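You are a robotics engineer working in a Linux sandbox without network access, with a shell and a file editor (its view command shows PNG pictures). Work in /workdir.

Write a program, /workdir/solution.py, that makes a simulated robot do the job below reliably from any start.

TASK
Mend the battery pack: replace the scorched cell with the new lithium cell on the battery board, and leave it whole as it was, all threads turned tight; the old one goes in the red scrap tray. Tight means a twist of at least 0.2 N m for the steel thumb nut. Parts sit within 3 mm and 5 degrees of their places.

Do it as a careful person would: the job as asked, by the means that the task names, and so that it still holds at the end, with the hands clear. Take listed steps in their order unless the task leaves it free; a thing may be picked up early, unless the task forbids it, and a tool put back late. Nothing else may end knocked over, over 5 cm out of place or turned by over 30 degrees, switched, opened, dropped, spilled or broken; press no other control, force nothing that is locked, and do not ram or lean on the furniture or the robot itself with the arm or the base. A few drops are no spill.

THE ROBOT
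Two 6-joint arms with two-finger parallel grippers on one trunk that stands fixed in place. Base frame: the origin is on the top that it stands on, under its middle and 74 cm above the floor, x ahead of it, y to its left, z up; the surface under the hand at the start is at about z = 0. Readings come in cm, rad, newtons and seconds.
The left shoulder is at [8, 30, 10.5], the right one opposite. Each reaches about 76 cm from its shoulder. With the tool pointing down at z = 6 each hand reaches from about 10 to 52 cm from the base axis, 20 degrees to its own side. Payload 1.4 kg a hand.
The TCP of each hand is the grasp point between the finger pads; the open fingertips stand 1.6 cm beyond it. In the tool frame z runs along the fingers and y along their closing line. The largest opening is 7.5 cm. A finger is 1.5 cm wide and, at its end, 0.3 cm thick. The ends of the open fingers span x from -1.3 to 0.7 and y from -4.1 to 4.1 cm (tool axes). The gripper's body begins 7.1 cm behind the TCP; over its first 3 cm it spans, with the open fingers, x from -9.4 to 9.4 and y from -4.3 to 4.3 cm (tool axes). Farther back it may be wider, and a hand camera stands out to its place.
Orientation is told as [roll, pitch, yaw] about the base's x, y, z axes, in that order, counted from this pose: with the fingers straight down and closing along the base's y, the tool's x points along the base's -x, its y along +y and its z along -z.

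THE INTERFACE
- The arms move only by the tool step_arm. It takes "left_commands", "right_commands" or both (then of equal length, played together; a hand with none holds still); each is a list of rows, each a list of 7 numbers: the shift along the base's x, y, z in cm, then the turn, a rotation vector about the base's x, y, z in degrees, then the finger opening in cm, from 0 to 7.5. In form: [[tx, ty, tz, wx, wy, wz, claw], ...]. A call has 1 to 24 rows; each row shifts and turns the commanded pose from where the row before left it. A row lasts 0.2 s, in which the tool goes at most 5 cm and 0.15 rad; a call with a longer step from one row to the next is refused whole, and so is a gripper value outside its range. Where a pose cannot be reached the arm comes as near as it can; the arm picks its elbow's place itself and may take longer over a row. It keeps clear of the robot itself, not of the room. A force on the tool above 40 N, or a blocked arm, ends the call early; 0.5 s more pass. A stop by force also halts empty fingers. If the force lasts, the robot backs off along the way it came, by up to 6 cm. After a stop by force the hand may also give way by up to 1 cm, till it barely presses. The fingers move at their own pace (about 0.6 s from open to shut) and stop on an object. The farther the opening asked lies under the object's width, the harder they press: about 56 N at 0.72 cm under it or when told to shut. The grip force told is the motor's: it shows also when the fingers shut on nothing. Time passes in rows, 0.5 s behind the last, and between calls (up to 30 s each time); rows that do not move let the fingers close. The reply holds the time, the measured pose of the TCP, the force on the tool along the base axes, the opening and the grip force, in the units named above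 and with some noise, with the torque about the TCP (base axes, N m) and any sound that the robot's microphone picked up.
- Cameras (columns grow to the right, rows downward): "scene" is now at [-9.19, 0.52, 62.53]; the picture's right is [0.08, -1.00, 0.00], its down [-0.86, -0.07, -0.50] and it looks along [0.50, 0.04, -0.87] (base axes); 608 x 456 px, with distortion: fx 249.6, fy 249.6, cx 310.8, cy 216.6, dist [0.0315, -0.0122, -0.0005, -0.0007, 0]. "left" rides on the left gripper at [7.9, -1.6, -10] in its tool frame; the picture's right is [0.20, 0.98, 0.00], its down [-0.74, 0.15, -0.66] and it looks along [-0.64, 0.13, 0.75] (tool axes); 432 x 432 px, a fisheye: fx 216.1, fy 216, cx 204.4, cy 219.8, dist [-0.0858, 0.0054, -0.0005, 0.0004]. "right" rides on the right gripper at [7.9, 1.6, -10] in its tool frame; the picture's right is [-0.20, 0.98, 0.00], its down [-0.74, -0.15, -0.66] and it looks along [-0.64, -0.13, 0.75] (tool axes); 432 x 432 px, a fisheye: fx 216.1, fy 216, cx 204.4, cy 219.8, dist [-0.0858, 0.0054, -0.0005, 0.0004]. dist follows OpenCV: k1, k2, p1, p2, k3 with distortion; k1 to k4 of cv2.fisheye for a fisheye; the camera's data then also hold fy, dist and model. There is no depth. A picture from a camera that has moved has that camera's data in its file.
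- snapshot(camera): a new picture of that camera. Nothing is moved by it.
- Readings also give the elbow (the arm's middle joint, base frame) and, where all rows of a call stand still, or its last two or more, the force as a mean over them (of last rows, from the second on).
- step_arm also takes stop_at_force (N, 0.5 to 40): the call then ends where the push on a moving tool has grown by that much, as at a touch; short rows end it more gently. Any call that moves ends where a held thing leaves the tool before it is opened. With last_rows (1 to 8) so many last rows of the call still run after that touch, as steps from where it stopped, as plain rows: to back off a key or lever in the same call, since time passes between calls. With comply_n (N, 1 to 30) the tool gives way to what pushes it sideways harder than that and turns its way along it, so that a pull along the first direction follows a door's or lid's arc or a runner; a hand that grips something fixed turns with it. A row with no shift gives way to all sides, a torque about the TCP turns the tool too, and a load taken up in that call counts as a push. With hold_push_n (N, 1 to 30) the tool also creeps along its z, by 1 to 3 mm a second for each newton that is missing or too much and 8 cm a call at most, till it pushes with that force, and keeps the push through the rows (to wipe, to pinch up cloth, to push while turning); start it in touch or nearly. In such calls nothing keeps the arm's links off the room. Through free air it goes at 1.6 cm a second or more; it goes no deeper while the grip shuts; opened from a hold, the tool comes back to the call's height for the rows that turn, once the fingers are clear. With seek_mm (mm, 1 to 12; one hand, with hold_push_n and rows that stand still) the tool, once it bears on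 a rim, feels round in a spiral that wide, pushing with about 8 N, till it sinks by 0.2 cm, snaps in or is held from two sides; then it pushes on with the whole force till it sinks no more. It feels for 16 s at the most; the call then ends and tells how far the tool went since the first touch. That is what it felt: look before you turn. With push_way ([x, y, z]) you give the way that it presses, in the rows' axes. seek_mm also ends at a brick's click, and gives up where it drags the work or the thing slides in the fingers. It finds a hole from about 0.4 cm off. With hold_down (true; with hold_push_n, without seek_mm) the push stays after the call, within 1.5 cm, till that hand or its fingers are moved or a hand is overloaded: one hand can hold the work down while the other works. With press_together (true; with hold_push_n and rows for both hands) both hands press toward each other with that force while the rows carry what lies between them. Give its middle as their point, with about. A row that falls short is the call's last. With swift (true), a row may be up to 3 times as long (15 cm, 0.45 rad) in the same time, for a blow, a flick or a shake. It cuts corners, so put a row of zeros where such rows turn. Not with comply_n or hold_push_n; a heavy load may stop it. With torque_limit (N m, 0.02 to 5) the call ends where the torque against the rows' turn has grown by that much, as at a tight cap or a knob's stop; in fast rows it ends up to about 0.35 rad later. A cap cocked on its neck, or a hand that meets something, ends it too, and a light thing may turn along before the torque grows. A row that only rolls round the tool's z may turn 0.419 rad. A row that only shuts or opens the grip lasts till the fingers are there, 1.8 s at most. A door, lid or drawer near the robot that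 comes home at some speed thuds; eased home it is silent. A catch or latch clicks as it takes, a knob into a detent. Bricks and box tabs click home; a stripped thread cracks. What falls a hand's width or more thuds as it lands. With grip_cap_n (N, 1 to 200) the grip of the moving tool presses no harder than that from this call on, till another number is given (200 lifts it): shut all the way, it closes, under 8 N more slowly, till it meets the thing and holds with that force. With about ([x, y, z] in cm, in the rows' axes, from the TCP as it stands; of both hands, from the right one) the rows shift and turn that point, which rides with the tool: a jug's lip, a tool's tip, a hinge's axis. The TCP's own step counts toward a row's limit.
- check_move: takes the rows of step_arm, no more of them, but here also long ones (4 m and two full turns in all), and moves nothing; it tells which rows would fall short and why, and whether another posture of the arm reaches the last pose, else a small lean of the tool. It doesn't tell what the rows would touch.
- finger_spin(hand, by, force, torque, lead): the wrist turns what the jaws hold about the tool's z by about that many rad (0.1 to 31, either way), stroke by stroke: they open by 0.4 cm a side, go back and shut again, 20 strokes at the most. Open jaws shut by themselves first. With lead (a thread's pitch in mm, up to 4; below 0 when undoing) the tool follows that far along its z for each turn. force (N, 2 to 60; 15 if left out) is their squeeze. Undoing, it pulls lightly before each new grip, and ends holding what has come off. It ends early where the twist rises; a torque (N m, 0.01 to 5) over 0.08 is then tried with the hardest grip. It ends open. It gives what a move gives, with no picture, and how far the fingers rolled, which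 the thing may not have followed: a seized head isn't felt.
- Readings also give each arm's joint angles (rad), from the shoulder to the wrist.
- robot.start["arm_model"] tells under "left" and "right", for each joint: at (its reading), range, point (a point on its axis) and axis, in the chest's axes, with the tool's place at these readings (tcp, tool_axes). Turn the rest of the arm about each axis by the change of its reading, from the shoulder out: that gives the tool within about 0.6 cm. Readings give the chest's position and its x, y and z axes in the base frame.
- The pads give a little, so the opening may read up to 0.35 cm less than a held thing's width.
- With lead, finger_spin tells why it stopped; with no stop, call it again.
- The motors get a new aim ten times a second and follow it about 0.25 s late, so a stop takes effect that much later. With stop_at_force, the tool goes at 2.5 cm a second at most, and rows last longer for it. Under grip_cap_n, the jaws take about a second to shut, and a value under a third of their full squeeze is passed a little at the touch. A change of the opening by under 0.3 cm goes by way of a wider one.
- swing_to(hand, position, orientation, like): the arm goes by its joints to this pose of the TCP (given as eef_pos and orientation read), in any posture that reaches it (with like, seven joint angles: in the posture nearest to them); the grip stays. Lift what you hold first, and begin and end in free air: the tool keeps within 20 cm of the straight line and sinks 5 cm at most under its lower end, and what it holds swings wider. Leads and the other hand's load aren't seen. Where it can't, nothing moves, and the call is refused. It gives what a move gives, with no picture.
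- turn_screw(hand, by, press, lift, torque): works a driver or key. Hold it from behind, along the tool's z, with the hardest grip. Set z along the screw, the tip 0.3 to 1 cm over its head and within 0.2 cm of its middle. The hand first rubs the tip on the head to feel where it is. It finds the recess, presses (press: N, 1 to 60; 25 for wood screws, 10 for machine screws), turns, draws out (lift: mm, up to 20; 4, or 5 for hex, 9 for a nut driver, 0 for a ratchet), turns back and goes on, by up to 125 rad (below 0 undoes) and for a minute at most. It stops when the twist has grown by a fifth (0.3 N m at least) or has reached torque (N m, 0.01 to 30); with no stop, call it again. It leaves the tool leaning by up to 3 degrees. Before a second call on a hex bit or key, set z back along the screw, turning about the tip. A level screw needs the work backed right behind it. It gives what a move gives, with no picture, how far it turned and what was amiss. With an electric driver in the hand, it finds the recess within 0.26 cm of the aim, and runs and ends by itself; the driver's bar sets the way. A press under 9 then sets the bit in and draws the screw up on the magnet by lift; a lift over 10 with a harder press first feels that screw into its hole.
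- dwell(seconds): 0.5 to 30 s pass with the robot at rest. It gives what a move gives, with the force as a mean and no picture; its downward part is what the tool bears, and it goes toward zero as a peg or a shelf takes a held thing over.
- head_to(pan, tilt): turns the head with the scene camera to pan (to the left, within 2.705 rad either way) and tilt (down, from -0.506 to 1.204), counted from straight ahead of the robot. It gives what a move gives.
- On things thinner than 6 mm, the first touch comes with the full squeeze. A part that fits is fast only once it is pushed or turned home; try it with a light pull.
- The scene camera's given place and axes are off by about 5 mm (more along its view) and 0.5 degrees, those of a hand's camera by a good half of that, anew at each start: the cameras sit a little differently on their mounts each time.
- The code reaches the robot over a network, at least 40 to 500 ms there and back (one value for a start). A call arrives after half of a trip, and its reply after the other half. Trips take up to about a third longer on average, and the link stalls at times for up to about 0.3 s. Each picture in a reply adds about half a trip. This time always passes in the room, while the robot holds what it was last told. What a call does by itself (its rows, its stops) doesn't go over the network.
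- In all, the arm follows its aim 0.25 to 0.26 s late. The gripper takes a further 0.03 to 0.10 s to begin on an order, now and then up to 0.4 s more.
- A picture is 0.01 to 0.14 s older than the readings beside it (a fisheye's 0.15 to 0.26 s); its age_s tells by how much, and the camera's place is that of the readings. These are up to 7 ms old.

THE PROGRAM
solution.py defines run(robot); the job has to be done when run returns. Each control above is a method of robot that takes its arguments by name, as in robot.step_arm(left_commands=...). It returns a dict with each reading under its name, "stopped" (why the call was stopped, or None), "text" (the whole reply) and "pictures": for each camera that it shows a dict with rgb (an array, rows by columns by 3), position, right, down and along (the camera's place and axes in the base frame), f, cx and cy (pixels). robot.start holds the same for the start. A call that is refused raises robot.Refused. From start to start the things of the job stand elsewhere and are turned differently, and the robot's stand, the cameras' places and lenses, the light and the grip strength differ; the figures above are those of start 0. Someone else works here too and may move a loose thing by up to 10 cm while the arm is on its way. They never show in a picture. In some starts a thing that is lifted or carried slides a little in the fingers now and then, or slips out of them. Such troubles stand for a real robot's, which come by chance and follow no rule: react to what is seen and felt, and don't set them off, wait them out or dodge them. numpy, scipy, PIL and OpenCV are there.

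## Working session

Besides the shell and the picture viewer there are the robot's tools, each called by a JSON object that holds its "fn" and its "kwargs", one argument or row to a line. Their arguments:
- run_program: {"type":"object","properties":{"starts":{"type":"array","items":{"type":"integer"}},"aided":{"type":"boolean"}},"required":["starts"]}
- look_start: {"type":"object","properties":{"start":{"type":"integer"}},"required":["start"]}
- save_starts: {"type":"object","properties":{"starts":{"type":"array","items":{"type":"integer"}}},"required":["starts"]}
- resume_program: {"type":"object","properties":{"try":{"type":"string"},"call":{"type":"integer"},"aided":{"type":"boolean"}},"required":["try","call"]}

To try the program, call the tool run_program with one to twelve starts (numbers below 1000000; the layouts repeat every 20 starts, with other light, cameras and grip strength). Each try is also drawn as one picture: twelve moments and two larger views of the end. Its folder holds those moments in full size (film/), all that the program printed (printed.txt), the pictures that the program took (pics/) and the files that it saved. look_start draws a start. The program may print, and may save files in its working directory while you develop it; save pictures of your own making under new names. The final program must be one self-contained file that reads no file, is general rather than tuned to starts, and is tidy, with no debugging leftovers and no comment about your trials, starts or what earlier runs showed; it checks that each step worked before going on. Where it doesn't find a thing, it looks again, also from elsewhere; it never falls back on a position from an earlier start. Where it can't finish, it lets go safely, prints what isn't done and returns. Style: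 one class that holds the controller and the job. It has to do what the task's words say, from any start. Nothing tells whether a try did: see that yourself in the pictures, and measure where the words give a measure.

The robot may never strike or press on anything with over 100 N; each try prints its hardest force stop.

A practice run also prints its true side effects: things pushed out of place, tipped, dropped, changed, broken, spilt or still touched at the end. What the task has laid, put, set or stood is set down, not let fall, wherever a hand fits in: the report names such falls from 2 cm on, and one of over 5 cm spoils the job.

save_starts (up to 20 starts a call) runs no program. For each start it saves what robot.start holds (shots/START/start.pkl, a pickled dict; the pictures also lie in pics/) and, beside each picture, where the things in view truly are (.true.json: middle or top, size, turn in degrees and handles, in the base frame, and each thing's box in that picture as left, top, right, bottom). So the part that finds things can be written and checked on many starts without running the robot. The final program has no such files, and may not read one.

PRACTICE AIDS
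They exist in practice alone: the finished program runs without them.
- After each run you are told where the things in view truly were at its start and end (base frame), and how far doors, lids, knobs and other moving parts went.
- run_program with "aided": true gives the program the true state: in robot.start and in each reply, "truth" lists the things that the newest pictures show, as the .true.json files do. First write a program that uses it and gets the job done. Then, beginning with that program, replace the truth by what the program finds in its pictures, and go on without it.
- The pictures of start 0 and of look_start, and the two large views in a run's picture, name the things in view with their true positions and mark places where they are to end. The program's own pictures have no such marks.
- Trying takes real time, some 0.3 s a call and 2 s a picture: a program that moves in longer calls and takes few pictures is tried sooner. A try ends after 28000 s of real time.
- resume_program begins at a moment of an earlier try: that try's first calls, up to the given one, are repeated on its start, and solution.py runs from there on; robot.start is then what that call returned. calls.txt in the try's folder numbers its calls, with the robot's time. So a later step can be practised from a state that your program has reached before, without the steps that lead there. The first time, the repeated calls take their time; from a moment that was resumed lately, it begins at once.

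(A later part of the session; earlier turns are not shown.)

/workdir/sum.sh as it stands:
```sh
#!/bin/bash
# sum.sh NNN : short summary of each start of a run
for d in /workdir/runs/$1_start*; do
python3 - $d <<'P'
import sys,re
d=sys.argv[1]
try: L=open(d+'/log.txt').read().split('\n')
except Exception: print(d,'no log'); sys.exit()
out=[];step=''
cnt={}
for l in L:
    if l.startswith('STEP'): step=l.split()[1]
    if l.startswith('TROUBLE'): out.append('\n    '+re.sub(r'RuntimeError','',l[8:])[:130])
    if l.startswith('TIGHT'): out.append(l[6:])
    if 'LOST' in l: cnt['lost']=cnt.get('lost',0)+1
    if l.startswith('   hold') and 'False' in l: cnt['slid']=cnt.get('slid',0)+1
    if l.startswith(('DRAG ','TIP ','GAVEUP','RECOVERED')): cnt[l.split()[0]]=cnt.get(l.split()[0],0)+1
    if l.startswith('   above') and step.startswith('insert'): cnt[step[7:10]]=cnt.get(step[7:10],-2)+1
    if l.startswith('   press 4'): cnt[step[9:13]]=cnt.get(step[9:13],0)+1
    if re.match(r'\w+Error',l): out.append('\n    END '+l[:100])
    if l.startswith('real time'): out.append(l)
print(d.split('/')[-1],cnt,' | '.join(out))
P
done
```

```bash
cd /workdir; sed -n '/TROUBLE scrap/,/STEP insert_newcell/p' runs/032_start89/log.txt | grep -v "^ look\|trim\|STATE\|File\|\^\^\|check_move" | cut -c1-230 | head -50; grep -c check_move runs/032_start89/calls.txt
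```

```text
TROUBLE scrap RuntimeError('the scorched cell slipped out of the fingers') # 298 t 508.4
STEP scrap # 303 t 513.6
   find 70 examine scorched cell False [(15, 0.28), (15, 0.28)]
   find 72 spot scorched cell False []
   find 74 spot scorched cell False []
   find 76 spot scorched cell True [(60, 0.71)] [ 4.21 11.06  1.9 ] tilt [-30.3  48.6] FLIP yaw 140.2 ERR [-0.39 -0.64 -0.  ] true yaw -43.0 tilt 90
   find 80 examine scorched cell True [(49, 0.5), (35, 0.36), (80, 0.86), (54, 0.62), (82, 0.89), (65, 0.76)] [ 4.54 11.83  2.  ] tilt [-42.4  38.5] yaw -147.8 ERR [-0.06  0.13  0.1 ] true yaw -43.0 tilt 90
SOUGHT scorched cell [ 4.54 11.83  2.  ] tilt [-42.4  38.5] yaw -147.8 ERR [-0.06  0.13  0.1 ] true yaw -43.0 tilt 90 in 33
PICK scorched cell left lean 0.40 side 0.00 yaw -42 claw 4.2 [ 4.54 11.83  2.  ] tilt [-42.4  38.5] yaw -147.8
   find 82 still_there scorched cell True [(77, 0.84), (76, 0.84)] [ 4.5  11.91  2.  ] tilt [-42.5  38.3] yaw -147.5 ERR [-0.1   0.21  0.1 ] true yaw -43.0 tilt 90
   find 84 still_there scorched cell True [(70, 0.76), (76, 0.84)] [ 4.44 11.89  2.  ] tilt [-42.6  38.3] yaw -147.5 ERR [-0.16  0.19  0.1 ] true yaw -43.0 tilt 90
   hold 87 scorched cell True [(37, 0.9), (34, 0.85), (20, 0.43), (20, 0.41)] d [0. 0. 0.] [0. 0. 0.] [ 4.25 12.03  5.23] tilt [-41.9  39.1] yaw -39.6 ERR [-0.05  0.23  0.13] true yaw -42.0 tilt 90
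SET scorched cell [10.5  3.   1.9] tilt [-27.6  50.2] yaw -75.6
   hold 89 scorched cell True [(36, 0.88), (35, 0.88), (26, 0.54), (25, 0.52)] d [0. 0. 0.] [0. 0. 0.] [10.53  3.55  3.78] tilt [-28.2  49.8] yaw -43.4 ERR [-0.17  0.35  0.18] true yaw -59.0 tilt 91
   find 93 examine scorched cell True [(80, 0.82), (92, 0.96), (80, 0.82), (75, 0.78), (81, 0.83), (92, 0.96)] [10.72  2.79  1.9 ] tilt [-28.  50.] FLIP yaw -153.4 ERR [ 0.02 -0.11  0.  ] true yaw -60.0 tilt 90
SOUGHT scorched cell [10.72  2.79  1.9 ] tilt [-28.  50.] FLIP yaw -153.4 ERR [ 0.02 -0.11  0.  ] true yaw -60.0 tilt 90 in 11
PICK scorched cell left lean 0.72 side 0.00 yaw -61 claw 4.2 [10.72  2.79  1.9 ] tilt [-28.  50.] FLIP yaw -153.4
   find 95 still_there scorched cell True [(80, 0.82), (82, 0.84)] [10.71  3.02  1.9 ] tilt [-27.8  50.1] yaw -157.2 ERR [0.01 0.12 0.  ] true yaw -60.0 tilt 90
   find 97 still_there scorched cell True [(72, 0.73)] [10.79  2.88  1.9 ] tilt [-28.6  49.6] yaw -148.3 ERR [ 0.09 -0.02  0.  ] true yaw -60.0 tilt 90
   hold end-on
SET scorched cell [-4.5  13.5   4.25] tilt [0. 0.] yaw -150.0
   hold end-on
   find 102 still_there scorched cell True [(54, 0.55)] [-4.37 13.79  4.25] tilt [0. 0.] yaw -150.4 ERR [ 0.23  0.09 -0.05] true yaw -3.0 tilt 0
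PICK scorched cell left lean 0.40 side 0.00 yaw -60 claw 4.2 [-4.37 13.79  4.25] tilt [0. 0.] yaw -150.4
   find 104 still_there scorched cell True [(88, 0.9), (87, 0.89)] [-4.63 13.75  4.25] tilt [0. 0.] yaw -144.9 ERR [-0.03  0.05 -0.05] true yaw -3.0 tilt 0
   find 106 still_there scorched cell True [(82, 0.84), (80, 0.82)] [-4.67 13.7   4.25] tilt [ 0. -0.] yaw -139.5 ERR [-0.07 -0.   -0.05] true yaw -3.0 tilt 0
   hold 109 scorched cell False [(41, 0.73), (53, 0.95), (54, 0.96), (31, 0.48)] d [0.   0.   0.04] [ 0.2 -1.7 -0.1] [-4.93 14.07  7.21] tilt [-0.1  1.1] yaw -60.0 ERR [-0.03  0.07  0.01] true yaw -3.0 tilt 1
SET scorched cell [-9.   -1.5   4.25] tilt [0. 0.] yaw -60.0
   hold 111 scorched cell True [(51, 0.91), (52, 0.93), (41, 0.67), (34, 0.52)] d [0. 0. 0.] [0. 0. 0.] [-9.03 -1.37  5.96] tilt [-0.3 -0.4] yaw -59.5 ERR [-0.03  0.03 -0.04] true yaw -3.0 tilt 2
   find 113 still_there scorched cell True [(89, 0.91), (89, 0.91)] [-9.11 -1.32  4.25] tilt [-0.  0.] yaw -66.3 ERR [-0.01 -0.02 -0.05] true yaw -3.0 tilt 0
PICK scorched cell left lean 0.40 side 0.00 yaw -75 claw 4.2 [-9.11 -1.32  4.25] tilt [-0.  0.] yaw -66.3
   find 115 still_there scorched cell True [(92, 0.94), (90, 0.92)] [-9.09 -1.28  4.25] tilt [0. 0.] yaw -72.8 ERR [ 0.01  0.02 -0.05] true yaw -3.0 tilt 0
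   find 117 still_there scorched cell True [(86, 0.88), (84, 0.86)] [-9.1  -1.27  4.25] tilt [-0.  0.] yaw -78.2 ERR [-0.    0.03 -0.05] true yaw -3.0 tilt 0
   hold 120 scorched cell False [(33, 0.57), (47, 0.82), (48, 0.79), (31, 0.46)] d [-0.06  0.02  0.03] [-0.4 -2.2  0.2] [-9.22 -1.07  7.02] tilt [-0.8  1.1] yaw -75.1 ERR [-0.02  0.03  0.02] true yaw -3.0 tilt 1
SET scorched cell [-9.   -1.5   4.25] tilt [ 0. -0.] yaw -60.0
   hold 122 scorched cell True [(49, 0.86), (49, 0.86), (45, 0.73), (32, 0.48)] d [0. 0. 0.] [0. 0. 0.] [-8.93 -1.59  6.26] tilt [-0.  0.] yaw -59.6 ERR [-0.13  0.01  0.06] true yaw 12.0 tilt 2
   find 124 still_there scorched cell True [(88, 0.9), (88, 0.9)] [-9.05 -1.26  4.25] tilt [-0. -0.] yaw -66.1 ERR [-0.05  0.04 -0.05] true yaw 12.0 tilt 0
PICK scorched cell left lean 0.40 side 0.00 yaw -75 claw 4.2 [-9.05 -1.26  4.25] tilt [-0. -0.] yaw -66.1
   find 126 still_there scorched cell True [(88, 0.9), (88, 0.9)] [-8.99 -1.25  4.25] tilt [-0. -0.] yaw -71.9 ERR [ 0.01  0.05 -0.05] true yaw 12.0 tilt 0
   find 128 still_there scorched cell True [(74, 0.76), (79, 0.81)] [-9.01 -1.2   4.25] tilt [-0. -0.] yaw -76.8 ERR [-0.01  0.1  -0.05] true yaw 12.0 tilt 0
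   hold 131 scorched cell False [(28, 0.47), (42, 0.7), (42, 0.7), (37, 0.55)] d [-0.01 -0.04  0.15] [ 0.1 -1.  -0. ] [-8.99 -1.4   7.  ] tilt [-0.2  0.7] yaw -75.4 ERR [ 0.11 -0.2  -0.2 ] true yaw 12.0 tilt 1
SET scorched cell [-9.   -1.5   4.25] tilt [ 0. -0.] yaw -75.0
   hold 133 scorched cell True [(43, 0.72), (43, 0.72), (32, 0.49), (20, 0.29)] d [0. 0. 0.] [0. 0. 0.] [-8.89 -1.31  6.28] tilt [-0.  -0.5] yaw -74.8 ERR [ 0.11 -0.11 -0.22] true yaw 13.0 tilt 1
   find 135 still_there scorched cell True [(73, 0.74), (70, 0.71)] [-9.02 -0.92  4.25] tilt [ 0. -0.] yaw -76.1 ERR [-0.02  0.08 -0.05] true yaw 13.0 tilt 0
PICK scorched cell left lean 0.40 side 0.00 yaw -60 claw 4.2 [-9.02 -0.92  4.25] tilt [ 0. -0.] yaw -76.1
   find 137 still_there scorched cell True [(84, 0.86), (85, 0.87)] [-8.93 -0.9   4.25] tilt [-0. -0.] yaw -83.5 ERR [ 0.07  0.1  -0.05] true yaw 13.0 tilt 0
   find 139 still_there scorched cell True [(85, 0.87), (84, 0.86)] [-9.07 -0.97  4.25] tilt [-0. -0.] yaw -77.3 ERR [-0.07  0.03 -0.05] true yaw 13.0 tilt 0
   hold 142 scorched cell False [(39, 0.67), (48, 0.83), (50, 0.85), (29, 0.42)] d [-0.01  0.    0.04] [-0.3 -1.6  0.1] [-9.07 -1.16  7.11] tilt [-1.1  1.2] yaw -60.0 ERR [ 0.03 -0.16 -0.09] true yaw 13.0 tilt 0
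SET scorched cell [-9.   -1.5   4.25] tilt [ 0. -0.] yaw -60.0
   hold 144 scorched cell True [(50, 0.85), (51, 0.86), (46, 0.71), (31, 0.46)] d [0. 0. 0.] [0. 0. 0.] [-9.2  -1.54  6.25] tilt [ 0.5 -0.4] yaw -60.2 ERR [-0.   -0.04 -0.05] true yaw 12.0 tilt 2
78
```

```bash
cd /workdir; sed -n '/TROUBLE take_off_contactbar/,/STEP scrap/p;/STEP insert_contactbar/,/STEP screw_on_rightnut/p' runs/032_start88/log.txt | grep -v "^ look\|trim\|STATE\|File\|\^\^\|check_move\|   hold" | cut -c1-200 | head -60; echo; grep -B8 -A6 "stopped in row" runs/032_start90/log.txt | cut -c1-250
```

```text
TROUBLE take_off_contactbar RuntimeError('the contact bar slipped out of the fingers') # 277 t 526.6
STEP take_off_contactbar # 282 t 535.1
   find 63 spot contact bar True [(104, 0.53), (95, 0.51), (92, 0.47), (91, 0.46), (85, 0.44), (97, 0.51)] [-0.84  0.78  9.88] tilt [57.3  0.4] FLIP yaw -177.0 ERR [-5.84  2.28  7.98] true yaw 0.0 til
   find 67 examine contact bar False [(59, 0.31), (68, 0.35), (8, 0.07), (8, 0.07), (51, 0.26), (28, 0.16)]
   find 68 spot contact bar True [(92, 0.47), (91, 0.46), (85, 0.44), (97, 0.51), (29, 0.23), (22, 0.16)] [-0.73  3.09  9.91] tilt [57.3 -1.9] FLIP yaw -175.5 ERR [-5.73  4.59  8.01] true yaw 0.0 tilt
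   find 72 examine contact bar False [(56, 0.3), (65, 0.33), (33, 0.28), (40, 0.26), (17, 0.15), (15, 0.13)]
   find 73 spot contact bar True [(91, 0.46), (85, 0.44), (25, 0.2), (22, 0.16), (36, 0.32), (35, 0.27)] [-0.84 -1.7   9.92] tilt [57.3  1.5] FLIP yaw -177.0 ERR [-5.84 -0.2   8.02] true yaw 0.0 tilt 
   find 77 examine contact bar False [(71, 0.37), (60, 0.31), (14, 0.12), (6, 0.05), (16, 0.14), (20, 0.26)]
   find 79 spot contact bar False [(5, 0.07), (16, 0.21), (29, 0.24), (12, 0.18), (3, 0.04), (52, 0.27)]
   find 81 spot contact bar True [(72, 0.55), (16, 0.21), (24, 0.35), (22, 0.17), (42, 0.45), (16, 0.14)] [ 5.02 -1.53  1.62] tilt [0. 0.] FLIP yaw -179.6 ERR [ 0.02 -0.03 -0.28] true yaw 0.0 tilt 162
   find 85 examine contact bar True [(77, 0.57), (75, 0.53), (76, 0.54), (77, 0.55), (79, 0.5), (113, 0.58)] [ 5.09 -1.48  1.79] tilt [-17.3  -0.2] FLIP yaw -179.8 ERR [ 0.09  0.02 -0.11] true yaw 0.0
SOUGHT contact bar [ 5.09 -1.48  1.79] tilt [-17.3  -0.2] FLIP yaw -179.8 ERR [ 0.09  0.02 -0.11] true yaw 0.0 tilt 162 in 146
STEP scrap # 320 t 681.4
STEP insert_contactbar # 378 t 773.3
DRAG contact bar [ 5.09 -1.48  1.79] tilt [-17.3  -0.2] FLIP yaw -179.8 ERR [ 0.09  0.02 -0.11] true yaw 0.0 tilt 162
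SHOVE [ 2.83 -1.49  1.69] [5.62 0.02 0.  ] False
SHOVE [ 2.9  -2.4   1.69] [5.19 2.17 0.  ] False
SHOVE [ 2.89 -0.58  1.69] [ 5.21 -2.13  0.  ] False
SHOVE [ 3.1  -3.49  1.69] [3.96 3.99 0.  ] False
SHOVE [3.08 0.51 1.69] [ 3.99 -3.96  0.  ] False
SHOVE [3.37 2.63 1.69] [ 2.17 -5.19  0.  ] False
SHOVE [ 3.4  -5.62  1.69] [2.13 5.21 0.  ] False
SHOVE [5.05 7.62 1.69] [ 0.02 -5.62  0.  ] True
   find 120 examine contact bar True [(71, 0.43), (100, 0.51), (141, 0.91), (147, 0.94), (88, 0.6), (95, 0.64)] [ 5.62 -6.47  1.51] tilt [0. 0.] FLIP yaw -179.6 ERR [0.02 0.13 0.01] true yaw 1.0 tilt 
SOUGHT contact bar [ 5.62 -6.47  1.51] tilt [0. 0.] FLIP yaw -179.6 ERR [0.02 0.13 0.01] true yaw 1.0 tilt 180 in 9
DRAGGED [ 5.62 -6.47  1.51] tilt [0. 0.] FLIP yaw -179.6 ERR [0.02 0.13 0.01] true yaw 1.0 tilt 180
DRAG contact bar [ 5.62 -6.47  1.51] tilt [0. 0.] FLIP yaw -179.6 ERR [0.02 0.13 0.01] true yaw 1.0 tilt 180
SHOVE [ 3.49 -7.36  1.55] [5.18 2.19 0.  ] True
   find 125 examine contact bar True [(60, 0.31), (79, 0.4), (188, 0.96), (189, 0.96), (135, 0.69), (133, 0.71)] [ 9.67 -4.95  1.59] tilt [0. 0.] FLIP yaw -178.3 ERR [-0.03  0.15  0.09] true yaw 2.0 t
SOUGHT contact bar [ 9.67 -4.95  1.59] tilt [0. 0.] FLIP yaw -178.3 ERR [-0.03  0.15  0.09] true yaw 2.0 tilt 180 in 12
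DRAGGED [ 9.67 -4.95  1.59] tilt [0. 0.] FLIP yaw -178.3 ERR [-0.03  0.15  0.09] true yaw 2.0 tilt 180
PICK contact bar right lean 0.25 side 0.00 yaw 92 claw 5.0 [ 9.67 -4.95  1.59] tilt [0. 0.] FLIP yaw -178.3
   find 127 still_there contact bar True [(164, 0.84), (163, 0.83), (54, 0.28), (36, 0.18)] [ 9.81 -5.14  1.49] tilt [ 0. -0.] FLIP yaw -178.0 ERR [ 0.11 -0.04 -0.01] true yaw 2.0 tilt 180
   find 129 still_there contact bar True [(178, 0.91), (177, 0.9), (18, 0.12)] [ 9.9  -5.07  1.35] tilt [ 0. -0.] FLIP yaw -178.1 ERR [ 0.2   0.03 -0.15] true yaw 2.0 tilt 180
HANDOVER right [ 9.5  -5.21  4.31] tilt [-0.  -0.2] FLIP yaw -178.1
   SHUT True 2 2.57 [1.6 1.3 1.2]
HANDED left [-5.03  9.27 24.37] tilt [-0.5 55.1] FLIP yaw 180.0 F [array([0.6, 0.8, 0.5]), array([0.9, 1. , 0.9])]
    ERR [0.27 0.27 0.17] true yaw -6.0 tilt 106
SET contact bar [13.5 16.5  1.5] tilt [ 0. -0.] yaw -0.0
   find 136 still_there contact bar True [(141, 0.84), (141, 0.85), (108, 0.79)] [13.26 16.45  1.55] tilt [ 0. -0.] yaw -0.1 ERR [ 0.06 -0.05  0.05] true yaw 0.0 tilt 0
PICK contact bar left lean 0.25 side 0.00 yaw -90 claw 5.0 [13.26 16.45  1.55] tilt [ 0. -0.] yaw -0.1
   find 138 still_there contact bar True [(211, 0.89), (212, 0.9), (151, 0.77), (15, 0.08), (58, 0.3)] [13.24 16.63  1.6 ] tilt [ 0. -0.] yaw -0.1 ERR [0.04 0.13 0.1 ] true yaw 0.0 tilt 0
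   find 140 still_there contact bar True [(215, 0.91), (215, 0.91), (143, 0.73), (11, 0.07), (88, 0.37), (12, 0.08)] [13.22 16.6   1.56] tilt [ 0. -0.] yaw -0.1 ERR [0.02 0.1  0.06] true yaw 0.0 tilt 
SET contact bar [-7.5 12.   1.5] tilt [-0. -0.] yaw -0.0
   find 147 still_there contact bar True [(203, 0.86), (203, 0.86), (23, 0.14), (29, 0.18), (19, 0.13), (23, 0.13)] [-7.58 12.21  1.51] tilt [-0.  0.] yaw 0.2 ERR [0.02 0.01 0.01] true yaw 0.0 tilt 0
PICK contact bar right lean 0.25 side 0.00 yaw 90 claw 5.0 [-7.58 12.21  1.51] tilt [-0.  0.] yaw 0.2
   find 149 still_there contact bar True [(180, 0.76), (179, 0.76), (112, 0.57), (110, 0.56), (30, 0.16), (25, 0.13)] [-7.53 12.16  1.59] tilt [-0.  0.] yaw 0.5 ERR [ 0.07 -0.04  0.09] true yaw 0.0 ti
   find 151 still_there contact bar True [(188, 0.8), (187, 0.79), (130, 0.66), (11, 0.08), (30, 0.2)] [-7.56 12.23  1.58] tilt [-0. -0.] yaw 0.4 ERR [0.04 0.03 0.08] true yaw 0.0 tilt 0
   above 0.81 xy [ 0.03 -0.06] F [1.1 1.3 0.2] # 493
   above 0.81 xy [ 0.03 -0.06] F [1.1 1.3 0.2] # 493
   press 6 -0.03 F [0.4 0.5 8.9] # 495
   above 0.06 xy [-0.01 -0.05] F [0.4 0.5 8.9] # 495
   seat contact bar 0.89
STEP screw_on_rightnut # 498 t 998.6

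 look 19 r 355 0.87 266/321  d 0.06 off [ 0.   -0.02 -0.  ] [ 0.  -0.1 -0. ] pack [-0.05 -0.03] 0.0 TCP [-0.21 -6.36 12.17] tilt [-3.9  8.5] yaw -59.4 w 4.43 # 98 t 214.0
   trim [-0.05 -0.07 -0.15] -> [-0.05 -0.07 -0.15  0.  ] in 0
   stroke True turns 6.28 F [ 1.6 -0.3 -0.1] M [-0.02  0.   -0.01] w 2.57 g 23.1 # 101
 look 20 r 340 0.82 214/287  d 0.03 off [ 0.09 -0.22  0.01] [-0.1  0.2 -0.2] pack [ 0.03 -0.06] 0.1 TCP [ 0.44 -7.27 12.29] tilt [ 7.8 -6.8] yaw 133.7 w 2.57 # 103 t 223.5
 look 21 r 354 0.86 223/277  d 0.03 off [ 0.07 -0.13  0.05] [-0.   0.1 -0.1] pack [ 0.02 -0.06] 0.1 TCP [ 0.6  -7.15 14.21] tilt [ 7.7 -6.9] yaw 133.7 w 2.57 # 105 t 226.2
 look 22 r 351 0.86 218/275  d 0.03 off [ 0.1  -0.11  0.03] [-0.   0.3 -0.1] pack [ 0.02 -0.06] 0.0 TCP [ 0.64 -7.14 14.4 ] tilt [ 7.7 -6.9] yaw 133.6 w 2.57 # 107 t 228.1
   hold 23 right nut True [(31, 0.84), (31, 0.84), (20, 0.5)] d [0. 0. 0.] [0. 0. 0.] [ 0.24 -6.72 13.12] tilt [-0.1 -0.1] yaw 133.6 ERR [ 0.04  0.08 -0.08] true yaw -63.0 tilt 2
SET right nut [  6.  -31.5   1.7] tilt [ 0. -0.] yaw -15.0
   #109 step_arm {} | stopped in row 22 (right hand): the held thing left the tool; the commanded pose is now the measured one |  | w 0.0 g 9.0 F [0.8, 1.2, 1.0] M [-0.08, -0.02, -0.04] t 234.3
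TROUBLE take_off_rightnut RuntimeError('the right nut slipped out of the fingers') # 110 t 235.6
STATE t1 at call 110
STEP take_off_rightnut # 115 t 242.0
   find 26 spot right nut True [(47, 0.89), (35, 0.63), (39, 0.29), (35, 0.21), (46, 0.64), (34, 0.36)] [  4.58 -23.8    1.7 ] tilt [ 0. -0.] yaw 0.0 ERR [-0.02  0.1  -0.  ] true yaw 15.0 tilt 0
 look 27 r 195 0.85 56/64  d 0.03 off [ 0.08 -0.08  0.06] [ 0.4 -0.1 -0.2] pack [-0.05 -0.03] 0.3 TCP [  4.4  -23.76  14.48] tilt [-19.2  -0.5] yaw -0.0 w 7.49 # 119 t 247.5
 look 28 r 289 0.94 98/102  d 0.04 off [ 0.06 -0.01  0.08] [0.1 0.  0. ] pack [-0.01 -0.06] -0.0 TCP [  4.64 -23.62  14.47] tilt [ -4.8 -18.4] yaw 75.8 w 7.49 # 122 t 252.1
--
 look 126 l 131 0.94 84/92  d 0.23 off [-0.13  0.01  0.05] [ 0.1 -0.2  0. ] pack [-0.5   0.03] 2.8 TCP [10.4  16.58  5.78] tilt [ 0.4 13.8] yaw -89.7 w 2.56 # 390 t 765.5
   hold 127 contact bar True [(131, 0.89), (131, 0.89), (130, 0.88)] d [0. 0. 0.] [0. 0. 0.] [10.38 15.85  4.44] tilt [-0.5  0.5] FLIP yaw -179.8 ERR [-0.22  0.15  0.24] true yaw 0.0 tilt 179
HANDOVER left [10.39 15.85  4.43] tilt [-0.5  0.5] FLIP yaw -179.8
HANDED right [-4.36  1.64 25.02] tilt [ -0.7 -55.3] FLIP yaw 179.8 F [array([ 2.1, -1.2,  0.6]), array([0.1, 1.4, 0.2])]
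    ERR [-0.06 -0.06  0.02] true yaw 7.0 tilt 105
SET contact bar [ -7.5 -21.    1.5] tilt [-0.  0.] yaw -0.0
 look 128 r 171 0.89 79/85  d 0.03 off [ 0.08 -0.02  0.05] [ 0.3 -0.   0.1] pack [-0.28  0.1 ] 2.5 TCP [ -7.83 -16.62   3.98] tilt [ -0.9 -16.2] yaw -88.7 w 2.55 # 406 t 804.4
   hold 129 contact bar False [(36, 0.43), (57, 0.71), (71, 0.83)] d [-0.18 -0.12  0.34] [-0.2  1.  -0.8] [ -7.8  -21.05   2.62] tilt [-1.3 -1.7] yaw -0.5 ERR [-0.1   0.05  0.02] true yaw 0.0 tilt 1
   #408 step_arm {} | stopped in row 1 (right hand): the force on the tool passed its limit at 40 N (the readings are from after the stop); the commanded pose is now the measured one |  | w 3.17 g 0.1 F [-0.2, 0.4, 0.9] M [0.01, -0.04, -0.02] t 808.3
 look 130 r 193 0.91 90/99  d 0.04 off [ 0.02 -0.1  -0.02] [-0.   0.  -0.4] pack [-0.26  0.11] 2.4 TCP [ -7.97 -16.7    6.49] tilt [ -0.7 -15.9] yaw -90.2 w 4.58 # 411 t 811.7
   find 131 still_there contact bar True [(131, 0.83), (130, 0.82), (19, 0.26), (18, 0.23), (16, 0.21), (21, 0.19)] [ -7.87 -21.16   1.72] tilt [-0. -0.] yaw -1.7 ERR [-0.07  0.04  0.22] true yaw -2.0 tilt 0
PICK contact bar right lean 0.25 side 0.00 yaw 88 claw 5.0 [ -7.87 -21.16   1.72] tilt [-0. -0.] yaw -1.7
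 look 132 r 298 0.8 152/226  d 0.04 off [-0.   -0.1   0.03] [ 0.2 -0.3 -0.1] pack [-0.3   0.04] 2.6 TCP [ -8.18 -22.02  14.23] tilt [ -1.8 -14.3] yaw 88.2 w 4.97 # 418 t 823.0
   find 133 still_there contact bar True [(154, 0.65), (163, 0.69), (85, 0.43), (82, 0.42), (33, 0.19), (38, 0.21)] [ -7.86 -21.22   1.46] tilt [0. 0.] yaw -2.0 ERR [-0.06 -0.02 -0.04] true yaw -2.0 tilt 0
 look 134 r 118 0.84 12/24 nopack d 0.03 off [ 0.03 -0.08  0.04] [ 0.1 -0.2  0.2] pack [-0.3   0.04] 2.6 TCP [ -8.09 -21.81   4.56] tilt [ -0.6 -14.7] yaw 88.3 w 4.97 # 420 t 826.1
--
 look 146 r 479 0.77 312/440  d 0.03 off [-0.01  0.14  0.06] [ 0.1 -0.3  0.1] pack [-0.35  0.07] 2.5 TCP [  4.41 -28.44  14.83] tilt [-8.4 -4.3] yaw 29.9 w 5.03 # 450 t 868.3
   find 147 still_there right nut True [(46, 1.25), (46, 1.25), (43, 0.9)] [  5.01 -28.04   1.7 ] tilt [-0. -0.] yaw 0.9 ERR [ 0.01 -0.04 -0.  ] true yaw 19.0 tilt 0
 look 148 r 278 0.83 142/191  d 0.02 off [ 0.05 -0.11  0.02] [-0.1 -0.2 -0.2] pack [-0.34  0.06] 2.4 TCP [  4.91 -28.42   5.38] tilt [-8.  -4.5] yaw 29.9 w 5.03 # 452 t 870.9
   find 149 still_there right nut True [(43, 1.07), (42, 1.07), (47, 0.9)] [  5.03 -28.02   1.7 ] tilt [ 0. -0.] yaw 1.0 ERR [ 0.03 -0.02 -0.  ] true yaw 19.0 tilt 0
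   trim [-0.12  0.16  0.05] -> [0.   0.   0.06 0.  ] in 2
 look 150 r 214 0.82 92/128  d 0.02 off [ 0. -0.  0.] [ 0.1  0.2 -0. ] pack [-0.33  0.09] 2.4 TCP [  4.63 -28.25   2.82] tilt [-7.9 -5. ] yaw 30.1 w 2.55 # 457 t 877.3
 look 151 r 318 0.83 181/239  d 0.02 off [-0.03  0.01 -0.03] [0.  0.1 0. ] pack [-0.35  0.01] 2.7 TCP [  4.36 -28.18   5.83] tilt [-7.9 -5. ] yaw 30.1 w 2.54 # 460 t 881.6
   hold 152 right nut True [(32, 0.89), (31, 0.89), (31, 0.86)] d [0. 0. 0.] [0. 0. 0.] [  4.75 -27.94   4.72] tilt [ 0.2 -0.3] yaw 30.1 ERR [ 0.05 -0.04  0.02] true yaw 18.0 tilt 0
   #462 step_arm {} | stopped in row 14 (right hand): the held thing left the tool; the commanded pose is now the measured one |  | w 0.0 g 7.4 F [1.4, 0.1, 0.8] M [0.05, 0.02, 0.03] t 886.8
TROUBLE screw_on_rightnut RuntimeError('the right nut slipped out of the fingers') # 463 t 888.1
STATE t3 at call 463
STEP screw_on_rightnut # 468 t 896.5
   find 155 spot right nut True [(45, 0.88), (27, 0.47), (34, 0.55), (35, 0.36), (40, 0.26), (52, 0.62)] [  2.27 -16.61   1.7 ] tilt [ 0. -0.] yaw 0.0 ERR [-0.03  0.09 -0.  ] true yaw 72.0 tilt 0
 look 156 r 474 0.78 305/422  d 0.02 off [-0.02 -0.09  0.  ] [-0.2  0.  -0.1] pack [-0.31  0.1 ] 2.4 TCP [  2.22 -16.9   14.18] tilt [-18.6  -5. ] yaw 14.3 w 7.49 # 472 t 902.2
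 look 157 r 406 0.78 258/343  d 0.02 off [-0.05 -0.04  0.03] [ 0.1 -0.1  0.1] pack [-0.34  0.07] 2.3 TCP [  2.22 -16.55  14.22] tilt [ -0.3 -19.4] yaw 90.2 w 7.49 # 475 t 906.9
```

```bash
cd /workdir; sed -n '/STEP insert_newcell/,/STEP insert_contactbar/p' runs/032_start93/log.txt | grep -v "STATE\|File\|\^\^\|check_move" | cut -c1-210 | head -80
```

```text
STEP insert_newcell # 353 t 628.1
PICK new cell right lean 0.40 side 0.00 yaw 60 claw 4.2 [-8.87 -0.68  4.25] tilt [ 0. -0.] yaw 0.1
 look 95 r 322 0.81 208/274  d 0.05 off [ 0.1  -0.06 -0.01] [-0.3  0.4  0.1] pack [0.18 0.02] 0.9 TCP [-9.1  -1.54 14.22] tilt [-11.  -19.2] yaw 60.2 w 4.24 # 358 t 634.7
   find 96 still_there new cell True [(85, 0.87), (85, 0.87)] [-8.83 -0.56  4.25] tilt [0. 0.] yaw 7.7 ERR [ 0.07  0.14 -0.05] true yaw 38.0 tilt 0
 look 97 r 250 0.76 159/221  d 0.05 off [ 0.01 -0.08 -0.04] [-0.1 -0.1 -0.1] pack [0.13 0.05] 0.9 TCP [-9.16 -1.36 10.25] tilt [-11.4 -19.4] yaw 60.1 w 4.24 # 360 t 636.3
   find 98 still_there new cell True [(87, 0.89), (87, 0.89)] [-8.85 -0.53  4.25] tilt [0. 0.] yaw 11.4 ERR [ 0.05  0.17 -0.05] true yaw 38.0 tilt 0
   trim [-0.02 -0.06 -0.09] -> [-0.02 -0.06 -0.09  0.  ] in 0
 look 99 r 214 0.76 132/186  d 0.07 off [-0.01 -0.27  0.06] [-0.   0.1 -0. ] pack [ 0.13 -0.2 ] 1.2 TCP [-9.2  -1.47  7.11] tilt [-11.1 -19.3] yaw 59.8 w 1.71 # 363 t 639.7
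 look 100 r 229 0.73 139/205  d 0.05 off [-0.03  0.04 -0.01] [-0.  0. -0.] pack [0.12 0.04] 1.1 TCP [-9.4  -1.59  9.75] tilt [-10.5 -18. ] yaw 59.9 w 1.74 # 366 t 643.3
   hold 101 new cell True [(55, 0.92), (55, 0.92), (49, 0.77), (33, 0.49)] d [0. 0. 0.] [0. 0. 0.] [-8.98 -0.86  6.86] tilt [0.7 1.4] yaw 59.9 ERR [ 0.12  0.34 -0.04] true yaw 38.0 tilt 2
WAY [-6.5  -0.13 -0.  ]
 look 102 r 313 0.86 233/282  d 0.22 off [-0.18 -0.03 -0.13] [-0.1 -0.3  0.3] pack [0.03 0.04] 1.2 TCP [-6.56 -2.44 11.18] tilt [ -0.5 -22.1] yaw 89.7 w 1.74 # 371 t 646.6
   hold 103 new cell True [(48, 0.8), (49, 0.82), (48, 0.8), (28, 0.42)] d [0. 0. 0.] [0. 0. 0.] [-6.54 -1.54  8.31] tilt [-0.4  0.2] yaw 89.7 ERR [-0.04  0.26 -0.29] true yaw 68.0 tilt 0
 look 104 r 250 0.81 165/222  d 0.22 off [0.03 0.01 0.13] [0.1 0.2 0. ] pack [0.07 0.04] 1.0 TCP [-2.98 -2.01 11.64] tilt [ -0.4 -22.5] yaw 90.0 w 1.74 # 374 t 651.1
   hold 105 new cell True [(51, 0.84), (53, 0.87), (53, 0.87), (29, 0.43)] d [0. 0. 0.] [0. 0. 0.] [-2.97 -1.08  8.79] tilt [-0.4 -0.3] yaw 90.0 ERR [-0.07  0.32 -0.11] true yaw 68.0 tilt 0
 look 106 r 254 0.86 172/213  d 0.21 off [0.14 0.02 0.07] [0.1 0.4 0. ] pack [0.12 0.03] 1.0 TCP [ 0.35 -2.05 11.35] tilt [  0.4 -22.3] yaw 89.9 w 1.74 # 376 t 653.8
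   hold 107 new cell True [(20, 0.74), (21, 0.78), (10, 0.3), (10, 0.29)] d [0. 0. 0.] [0. 0. 0.] [ 0.32 -1.13  8.49] tilt [ 0.5 -0.1] yaw 89.9 ERR [ 0.12  0.27 -0.11] true yaw 68.0 tilt 0
 look 108 r 233 0.85 153/193  d 0.21 off [ 0.17 -0.13  0.01] [ 0.   0.2 -0.2] pack [0.14 0.04] 1.0 TCP [ 0.34 -1.98 10.07] tilt [  0.2 -22.4] yaw 90.0 w 1.74 # 378 t 655.8
   hold 109 new cell True [(16, 0.84), (16, 0.84), (6, 0.26), (5, 0.13)] d [0. 0. 0.] [0. 0. 0.] [ 0.33 -1.05  7.21] tilt [ 0.2 -0.2] yaw 90.0 ERR [ 0.13  0.25 -0.09] true yaw 68.0 tilt 0
   trim [-0.14 -0.13 -0.16] -> [ 0.03  0.01 -0.12  0.  ] in 1
   above 1.21 xy [-0.1  -0.16] F [ 0.1 -0.8 10.2] # 380
 look 110 r 251 0.85 169/210  d 0.2 off [-0.07  0.06 -0.14] [ 0.  -0.1  0.2] pack [0.13 0.02] 1.0 TCP [ 0.22 -2.06 10.94] tilt [  0.5 -22.2] yaw 90.0 w 1.74 # 382 t 660.8
   hold 111 new cell True [(19, 0.83), (19, 0.83), (8, 0.26), (7, 0.22)] d [0. 0. 0.] [0. 0. 0.] [ 0.18 -1.15  8.08] tilt [0.5 0. ] yaw 90.0 ERR [ 0.18  0.25 -0.22] true yaw 68.0 tilt 1
 look 112 r 231 0.87 151/185  d 0.21 off [ 0.04 -0.04  0.01] [ 0.  -0.  -0.1] pack [0.13 0.03] 1.0 TCP [ 0.18 -2.1   9.84] tilt [  0.3 -22.2] yaw 90.0 w 1.74 # 384 t 662.7
   hold 113 new cell True [(17, 0.89), (17, 0.89), (4, 0.19), (3, 0.1)] d [0. 0. 0.] [0. 0. 0.] [ 0.16 -1.18  6.98] tilt [0.3 0. ] yaw 90.0 ERR [ 0.06  0.32 -0.12] true yaw 68.0 tilt 0
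   trim [0.02 0.01 0.07] -> [0.02 0.01 0.07 0.  ] in 0
   above 1.18 xy [-0.07 -0.05] F [-0.4 -1.  10.4] # 385
 look 114 r 249 0.85 167/208  d 0.2 off [-0.1   0.08 -0.04] [ 0.  -0.1  0.2] pack [0.1  0.02] 1.1 TCP [ 0.16 -2.08 10.73] tilt [ -0.  -22.5] yaw 90.0 w 1.74 # 387 t 666.8
   hold 115 new cell True [(18, 0.86), (18, 0.86), (7, 0.24), (7, 0.24)] d [0. 0. 0.] [0. 0. 0.] [ 0.16 -1.15  7.87] tilt [-0.  -0.3] yaw 90.0 ERR [ 0.06  0.35 -0.23] true yaw 68.0 tilt 0
 look 116 r 226 0.85 146/184  d 0.21 off [ 0.06 -0.1   0.08] [ 0.  -0.  -0.1] pack [0.1  0.02] 1.1 TCP [ 0.18 -2.03  9.98] tilt [ -0.  -22.4] yaw 89.9 w 1.74 # 389 t 668.6
   hold 117 new cell True [(16, 0.84), (17, 0.89), (5, 0.23), (4, 0.12)] d [0. 0. 0.] [0. 0. 0.] [ 0.17 -1.11  7.12] tilt [ 0.  -0.1] yaw 89.9 ERR [ 0.07  0.29 -0.08] true yaw 68.0 tilt 0
   trim [-0.03  0.01 -0.05] -> [-0.03  0.01 -0.05  0.  ] in 0
   above 1.2 xy [-0.04  0.05] F [-1.8 -2.4  7. ] # 390
 look 118 r 247 0.84 166/211  d 0.21 off [ 0.1  -0.02 -0.06] [-0.   0.  -0.1] pack [0.12 0.01] 1.0 TCP [ 0.29 -1.96 10.89] tilt [ -0.2 -22.6] yaw 89.9 w 1.74 # 392 t 672.6
   hold 119 new cell True [(20, 0.83), (19, 0.83), (8, 0.26), (7, 0.23)] d [0. 0. 0.] [0. 0. 0.] [ 0.29 -1.03  8.04] tilt [-0.2 -0.4] yaw 89.9 ERR [ 0.19  0.37 -0.16] true yaw 68.0 tilt 0
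 look 120 r 228 0.84 148/190  d 0.21 off [-0.18  0.06  0.04] [-0.1 -0.2  0.1] pack [ 0.08 -0.01] 1.0 TCP [ 0.02 -2.14  9.99] tilt [ -0.1 -22.4] yaw 89.9 w 1.74 # 394 t 674.5
   hold 121 new cell True [(21, 0.62), (25, 0.74), (24, 0.71), (12, 0.23)] d [0. 0. 0.] [0. 0. 0.] [ 0.02 -1.22  7.13] tilt [-0.1 -0.1] yaw 89.9 ERR [ 0.02  0.28 -0.17] true yaw 68.0 tilt 1
   trim [ 0.04 -0.11 -0.07] -> [ 0.01 -0.07 -0.06  0.  ] in 1
   above 1.21 xy [-0.13 -0.08] F [ 0.9 -1.5  9.2] # 396
 look 122 r 245 0.84 163/207  d 0.2 off [ 0.06 -0.03 -0.07] [ 0.  -0.1 -0.1] pack [0.1  0.01] 1.1 TCP [ 0.16 -2.21 10.89] tilt [ -0.4 -22.1] yaw 89.8 w 1.74 # 398 t 679.5
   hold 123 new cell True [(19, 0.83), (19, 0.86), (10, 0.38), (7, 0.24)] d [0. 0. 0.] [0. 0. 0.] [ 0.18 -1.3   8.03] tilt [-0.3  0.2] yaw 89.8 ERR [ 0.18  0.3  -0.17] true yaw 67.0 tilt 1
 look 124 r 232 0.83 152/197  d 0.21 off [-0.14  0.05  0.06] [-0.  -0.1  0.1] pack [0.08 0.02] 1.0 TCP [ 0.15 -2.12 10.  ] tilt [ -0.4 -22.1] yaw 89.9 w 1.74 # 400 t 681.4
   hold 125 new cell True [(16, 0.84), (16, 0.84), (6, 0.33), (4, 0.12)] d [0. 0. 0.] [0. 0. 0.] [ 0.16 -1.22  7.14] tilt [-0.4  0.2] yaw 89.9 ERR [ 0.06  0.28 -0.16] true yaw 67.0 tilt 1
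   trim [-0.    0.06 -0.07] -> [-0.    0.06 -0.07  0.  ] in 0
   above 1.21 xy [0.06 0.04] F [ 0.1 -0.6  9. ] # 401
 look 126 r 246 0.84 164/208  d 0.2 off [ 0.02  0.02 -0.04] [-0.   0.3  0.2] pack [ 0.13 -0.02] 1.1 TCP [ 0.32 -2.12 10.85] tilt [ -0. -22.] yaw 89.9 w 1.74 # 403 t 685.4
   hold 127 new cell True [(19, 0.83), (19, 0.83), (7, 0.23), (7, 0.23)] d [0. 0. 0.] [0. 0. 0.] [ 0.31 -1.22  7.99] tilt [0.  0.2] yaw 89.9 ERR [ 0.21  0.28 -0.11] true yaw 67.0 tilt 1
 look 128 r 223 0.86 143/178  d 0.21 off [ 0.06 -0.13 -0.01] [-0.1 -0.  -0.2] pack [0.09 0.01] 1.0 TCP [-0.03 -2.12  9.76] tilt [  0.1 -21.9] yaw 90.2 w 1.74 # 405 t 687.3
   hold 129 new cell True [(30, 0.88), (26, 0.79), (17, 0.47), (13, 0.25)] d [0. 0. 0.] [0. 0. 0.] [-0.04 -1.22  6.89] tilt [0.  0.3] yaw 90.2 ERR [ 0.06  0.28 -0.11] true yaw 68.0 tilt 1
   trim [0.05 0.   0.15] -> [0.01 0.   0.05 0.  ] in 4
   above 1.18 xy [-0.19 -0.05] F [ 0.  -0.5  9.5] # 410
 look 130 r 239 0.88 157/189  d 0.21 off [-0.08  0.04 -0.09] [0.  0.1 0.2] pack [ 0.11 -0.04] 1.1 TCP [-0.02 -2.06 10.8 ] tilt [  0.3 -22.4] yaw 90.3 w 1.74 # 412 t 695.2
   hold 131 new cell True [(30, 0.81), (31, 0.84), (23, 0.57), (17, 0.39)] d [0. 0. 0.] [0. 0. 0.] [-0.04 -1.13  7.94] tilt [ 0.2 -0.1] yaw 90.3 ERR [ 0.16  0.27 -0.26] true yaw 67.0 tilt 1
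 look 132 r 229 0.85 148/186  d 0.21 off [ 0.05 -0.06  0.12] [ 0.1 -0.1 -0. ] pack [ 0.1  -0.04] 1.1 TCP [ 0.12 -1.93 10.24] tilt [  0.  -22.5] yaw 90.3 w 1.74 # 414 t 697.0
   hold 133 new cell True [(23, 0.72), (24, 0.73), (12, 0.32), (11, 0.28)] d [0. 0. 0.] [0. 0. 0.] [ 0.11 -0.99  7.39] tilt [-0.1 -0.3] yaw 90.3 ERR [ 0.11  0.31 -0.11] true yaw 67.0 tilt 1
   trim [ 0.01 -0.04 -0.3 ] -> [ 0.05  0.01 -0.    0.  ] in 1
   above 0.61 xy [0.04 0.3 ] F [-0.7  0.   0.1] # 416
   above 0.61 xy [0.04 0.3 ] F [-0.7  0.   0.1] # 416
   press 6 -0.07 F [0.1 0.6 7.8] # 418
   above -0.23 xy [0.02 0.24] F [0.1 0.6 7.8] # 418
 look 134 r 294 0.85 223/275  d 0.19 off [-0.14  0.   -0.02] [ 0.1 -0.4 -0.1] pack [ 0.03 -0.03] 1.0 TCP [-0.28 -2.18 11.02] tilt [  1.4 -21.2] yaw 90.2 w 3.82 # 421 t 706.8
   seat new cell 0.84
STEP insert_contactbar # 421 t 706.8
```

```bash
cd /workdir; ./sum.sh 029 | cut -c1-170
```

```text
029_start100 {'new': 1, 'con': 1, 'righ': 4, 'left': 1} 
    insert_newcell ('the new cell is not where it was') # 311 t 538.5 | 
    screw_on_rightnut ('the right nut slipped out of the fingers') # 421 t 691.5 | True turns -0.25 -0.25 | True turns -0.40 -0.41 | real time 3337 cpu 42 sim 1359.4
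029_start101 {'new': 1, 'con': 1, 'righ': 1, 'left': 1} True turns -0.24 -0.25 | True turns -0.29 -0.32 | real time 2903 cpu 31 sim 1195.8
029_start102 {'new': 1, 'lost': 1, 'con': 1, 'righ': 1, 'left': 1} False turns -0.37 -0.50 | True turns -0.62 -0.63 | True turns -0.45 -0.46 | real time 3275 cpu 30 sim 1
029_start103 {'new': 1, 'con': 1, 'righ': 1, 'left': 1} 
    take_off_rightnut ('the right nut slipped out of the fingers') # 118 t 219.4 | 
    take_off_contactbar ('the contact bar slipped out of the fingers') # 264 t 467.1 | 
    insert_contactbar ('the contact bar slipped out of the fingers') # 373 t 612.9 | True turns 0.01 -0.03 | True turns -0.41 -0.41 | real time 3056 cpu 72 sim 1191.6
029_start104 {'new': 1, 'con': 1, 'righ': 2, 'left': 1} 
    insert_contactbar ('the contact bar slipped out of the fingers') # 340 t 580.1 | 
    screw_on_rightnut ('the right nut slipped out of the fingers') # 398 t 675.1 | True turns -0.29 -0.33 | 
    screw_on_leftnut ('the left nut is not where it was') # 631 t 1064.9 | True turns -0.42 -0.42 | real time 3277 cpu 64 sim 1360.7
029_start105 {'new': 1, 'con': 1, 'righ': 1, 'left': 1} 
    insert_newcell ('the new cell is not where it was') # 295 t 623.6 | True turns -0.21 -0.23 | True turns -0.08 -0.09 | real time 3303 cpu 35 sim 1403.1
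029_start106 {'lost': 4} 
    insert_newcell ('the new cell slipped out of the fingers') # 305 t 600.4 | 
    insert_newcell ('the new cell slipped out of the fingers') # 423 t 799.4 | 
    insert_newcell ('the new cell is out of reach') # 671 t 1224.4 | 
    insert_newcell ('the new cell slipped out of the fingers') # 770 t 1396.8 | 
    insert_newcell ('the new cell is not to be seen') # 963 t 1742.5 | 
    insert_newcell ('the new cell is not to be seen') # 1024 t 1847.9 | real time 3718 cpu 143 sim 1853.0
029_start107 {'new': 1, 'con': 7, 'righ': 1, 'left': 1} True turns -0.26 -0.26 | 
    screw_on_leftnut ('the left nut is not where it was') # 539 t 967.9 | True turns -0.26 -0.26 | real time 3166 cpu 38 sim 1278.7
029_start108 {'new': 1, 'lost': 1, 'con': 1, 'righ': 1, 'left': 1} True turns -0.35 -0.35 | True turns -0.22 -0.23 | real time 2895 cpu 32 sim 1181.1
029_start109 {'new': 1, 'con': 1, 'lost': 2, 'righ': 1, 'left': 1} 
    screw_on_rightnut ('the right nut is not where it was') # 365 t 598.6 | 
    screw_on_rightnut ('the right nut has slid in the fingers') # 390 t 635.7 | False turns 0.13 0.01 | True turns -0.04 -0.06 | True turns -0.44 -0.45 | real time 3024 c
029_start110 {'new': 1, 'con': 1, 'righ': 1, 'left': 1, 'lost': 1} 
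    take_off_contactbar ('the contact bar slipped out of the fingers') # 244 t 497.7 | 
    insert_newcell ('the new cell is not where it was') # 305 t 610.0 | True turns -0.03 -0.06 | True turns -0.26 -0.29 | real time 3451 cpu 65 sim 1398.8
029_start111 {'slid': 5} 
    insert_newcell ('the new cell cannot be lined up with its place') # 323 t 534.3 | 
    insert_newcell ('the new cell slipped out of the fingers') # 439 t 682.0 | 
    insert_newcell ('the new cell is out of reach') # 661 t 961.5 | 
    insert_newcell ('the new cell is out of reach') # 864 t 1212.5 | 
    insert_newcell ('the new cell is out of reach') # 1065 t 1465.5 | real time 3109 cpu 152 sim 1471.5
```

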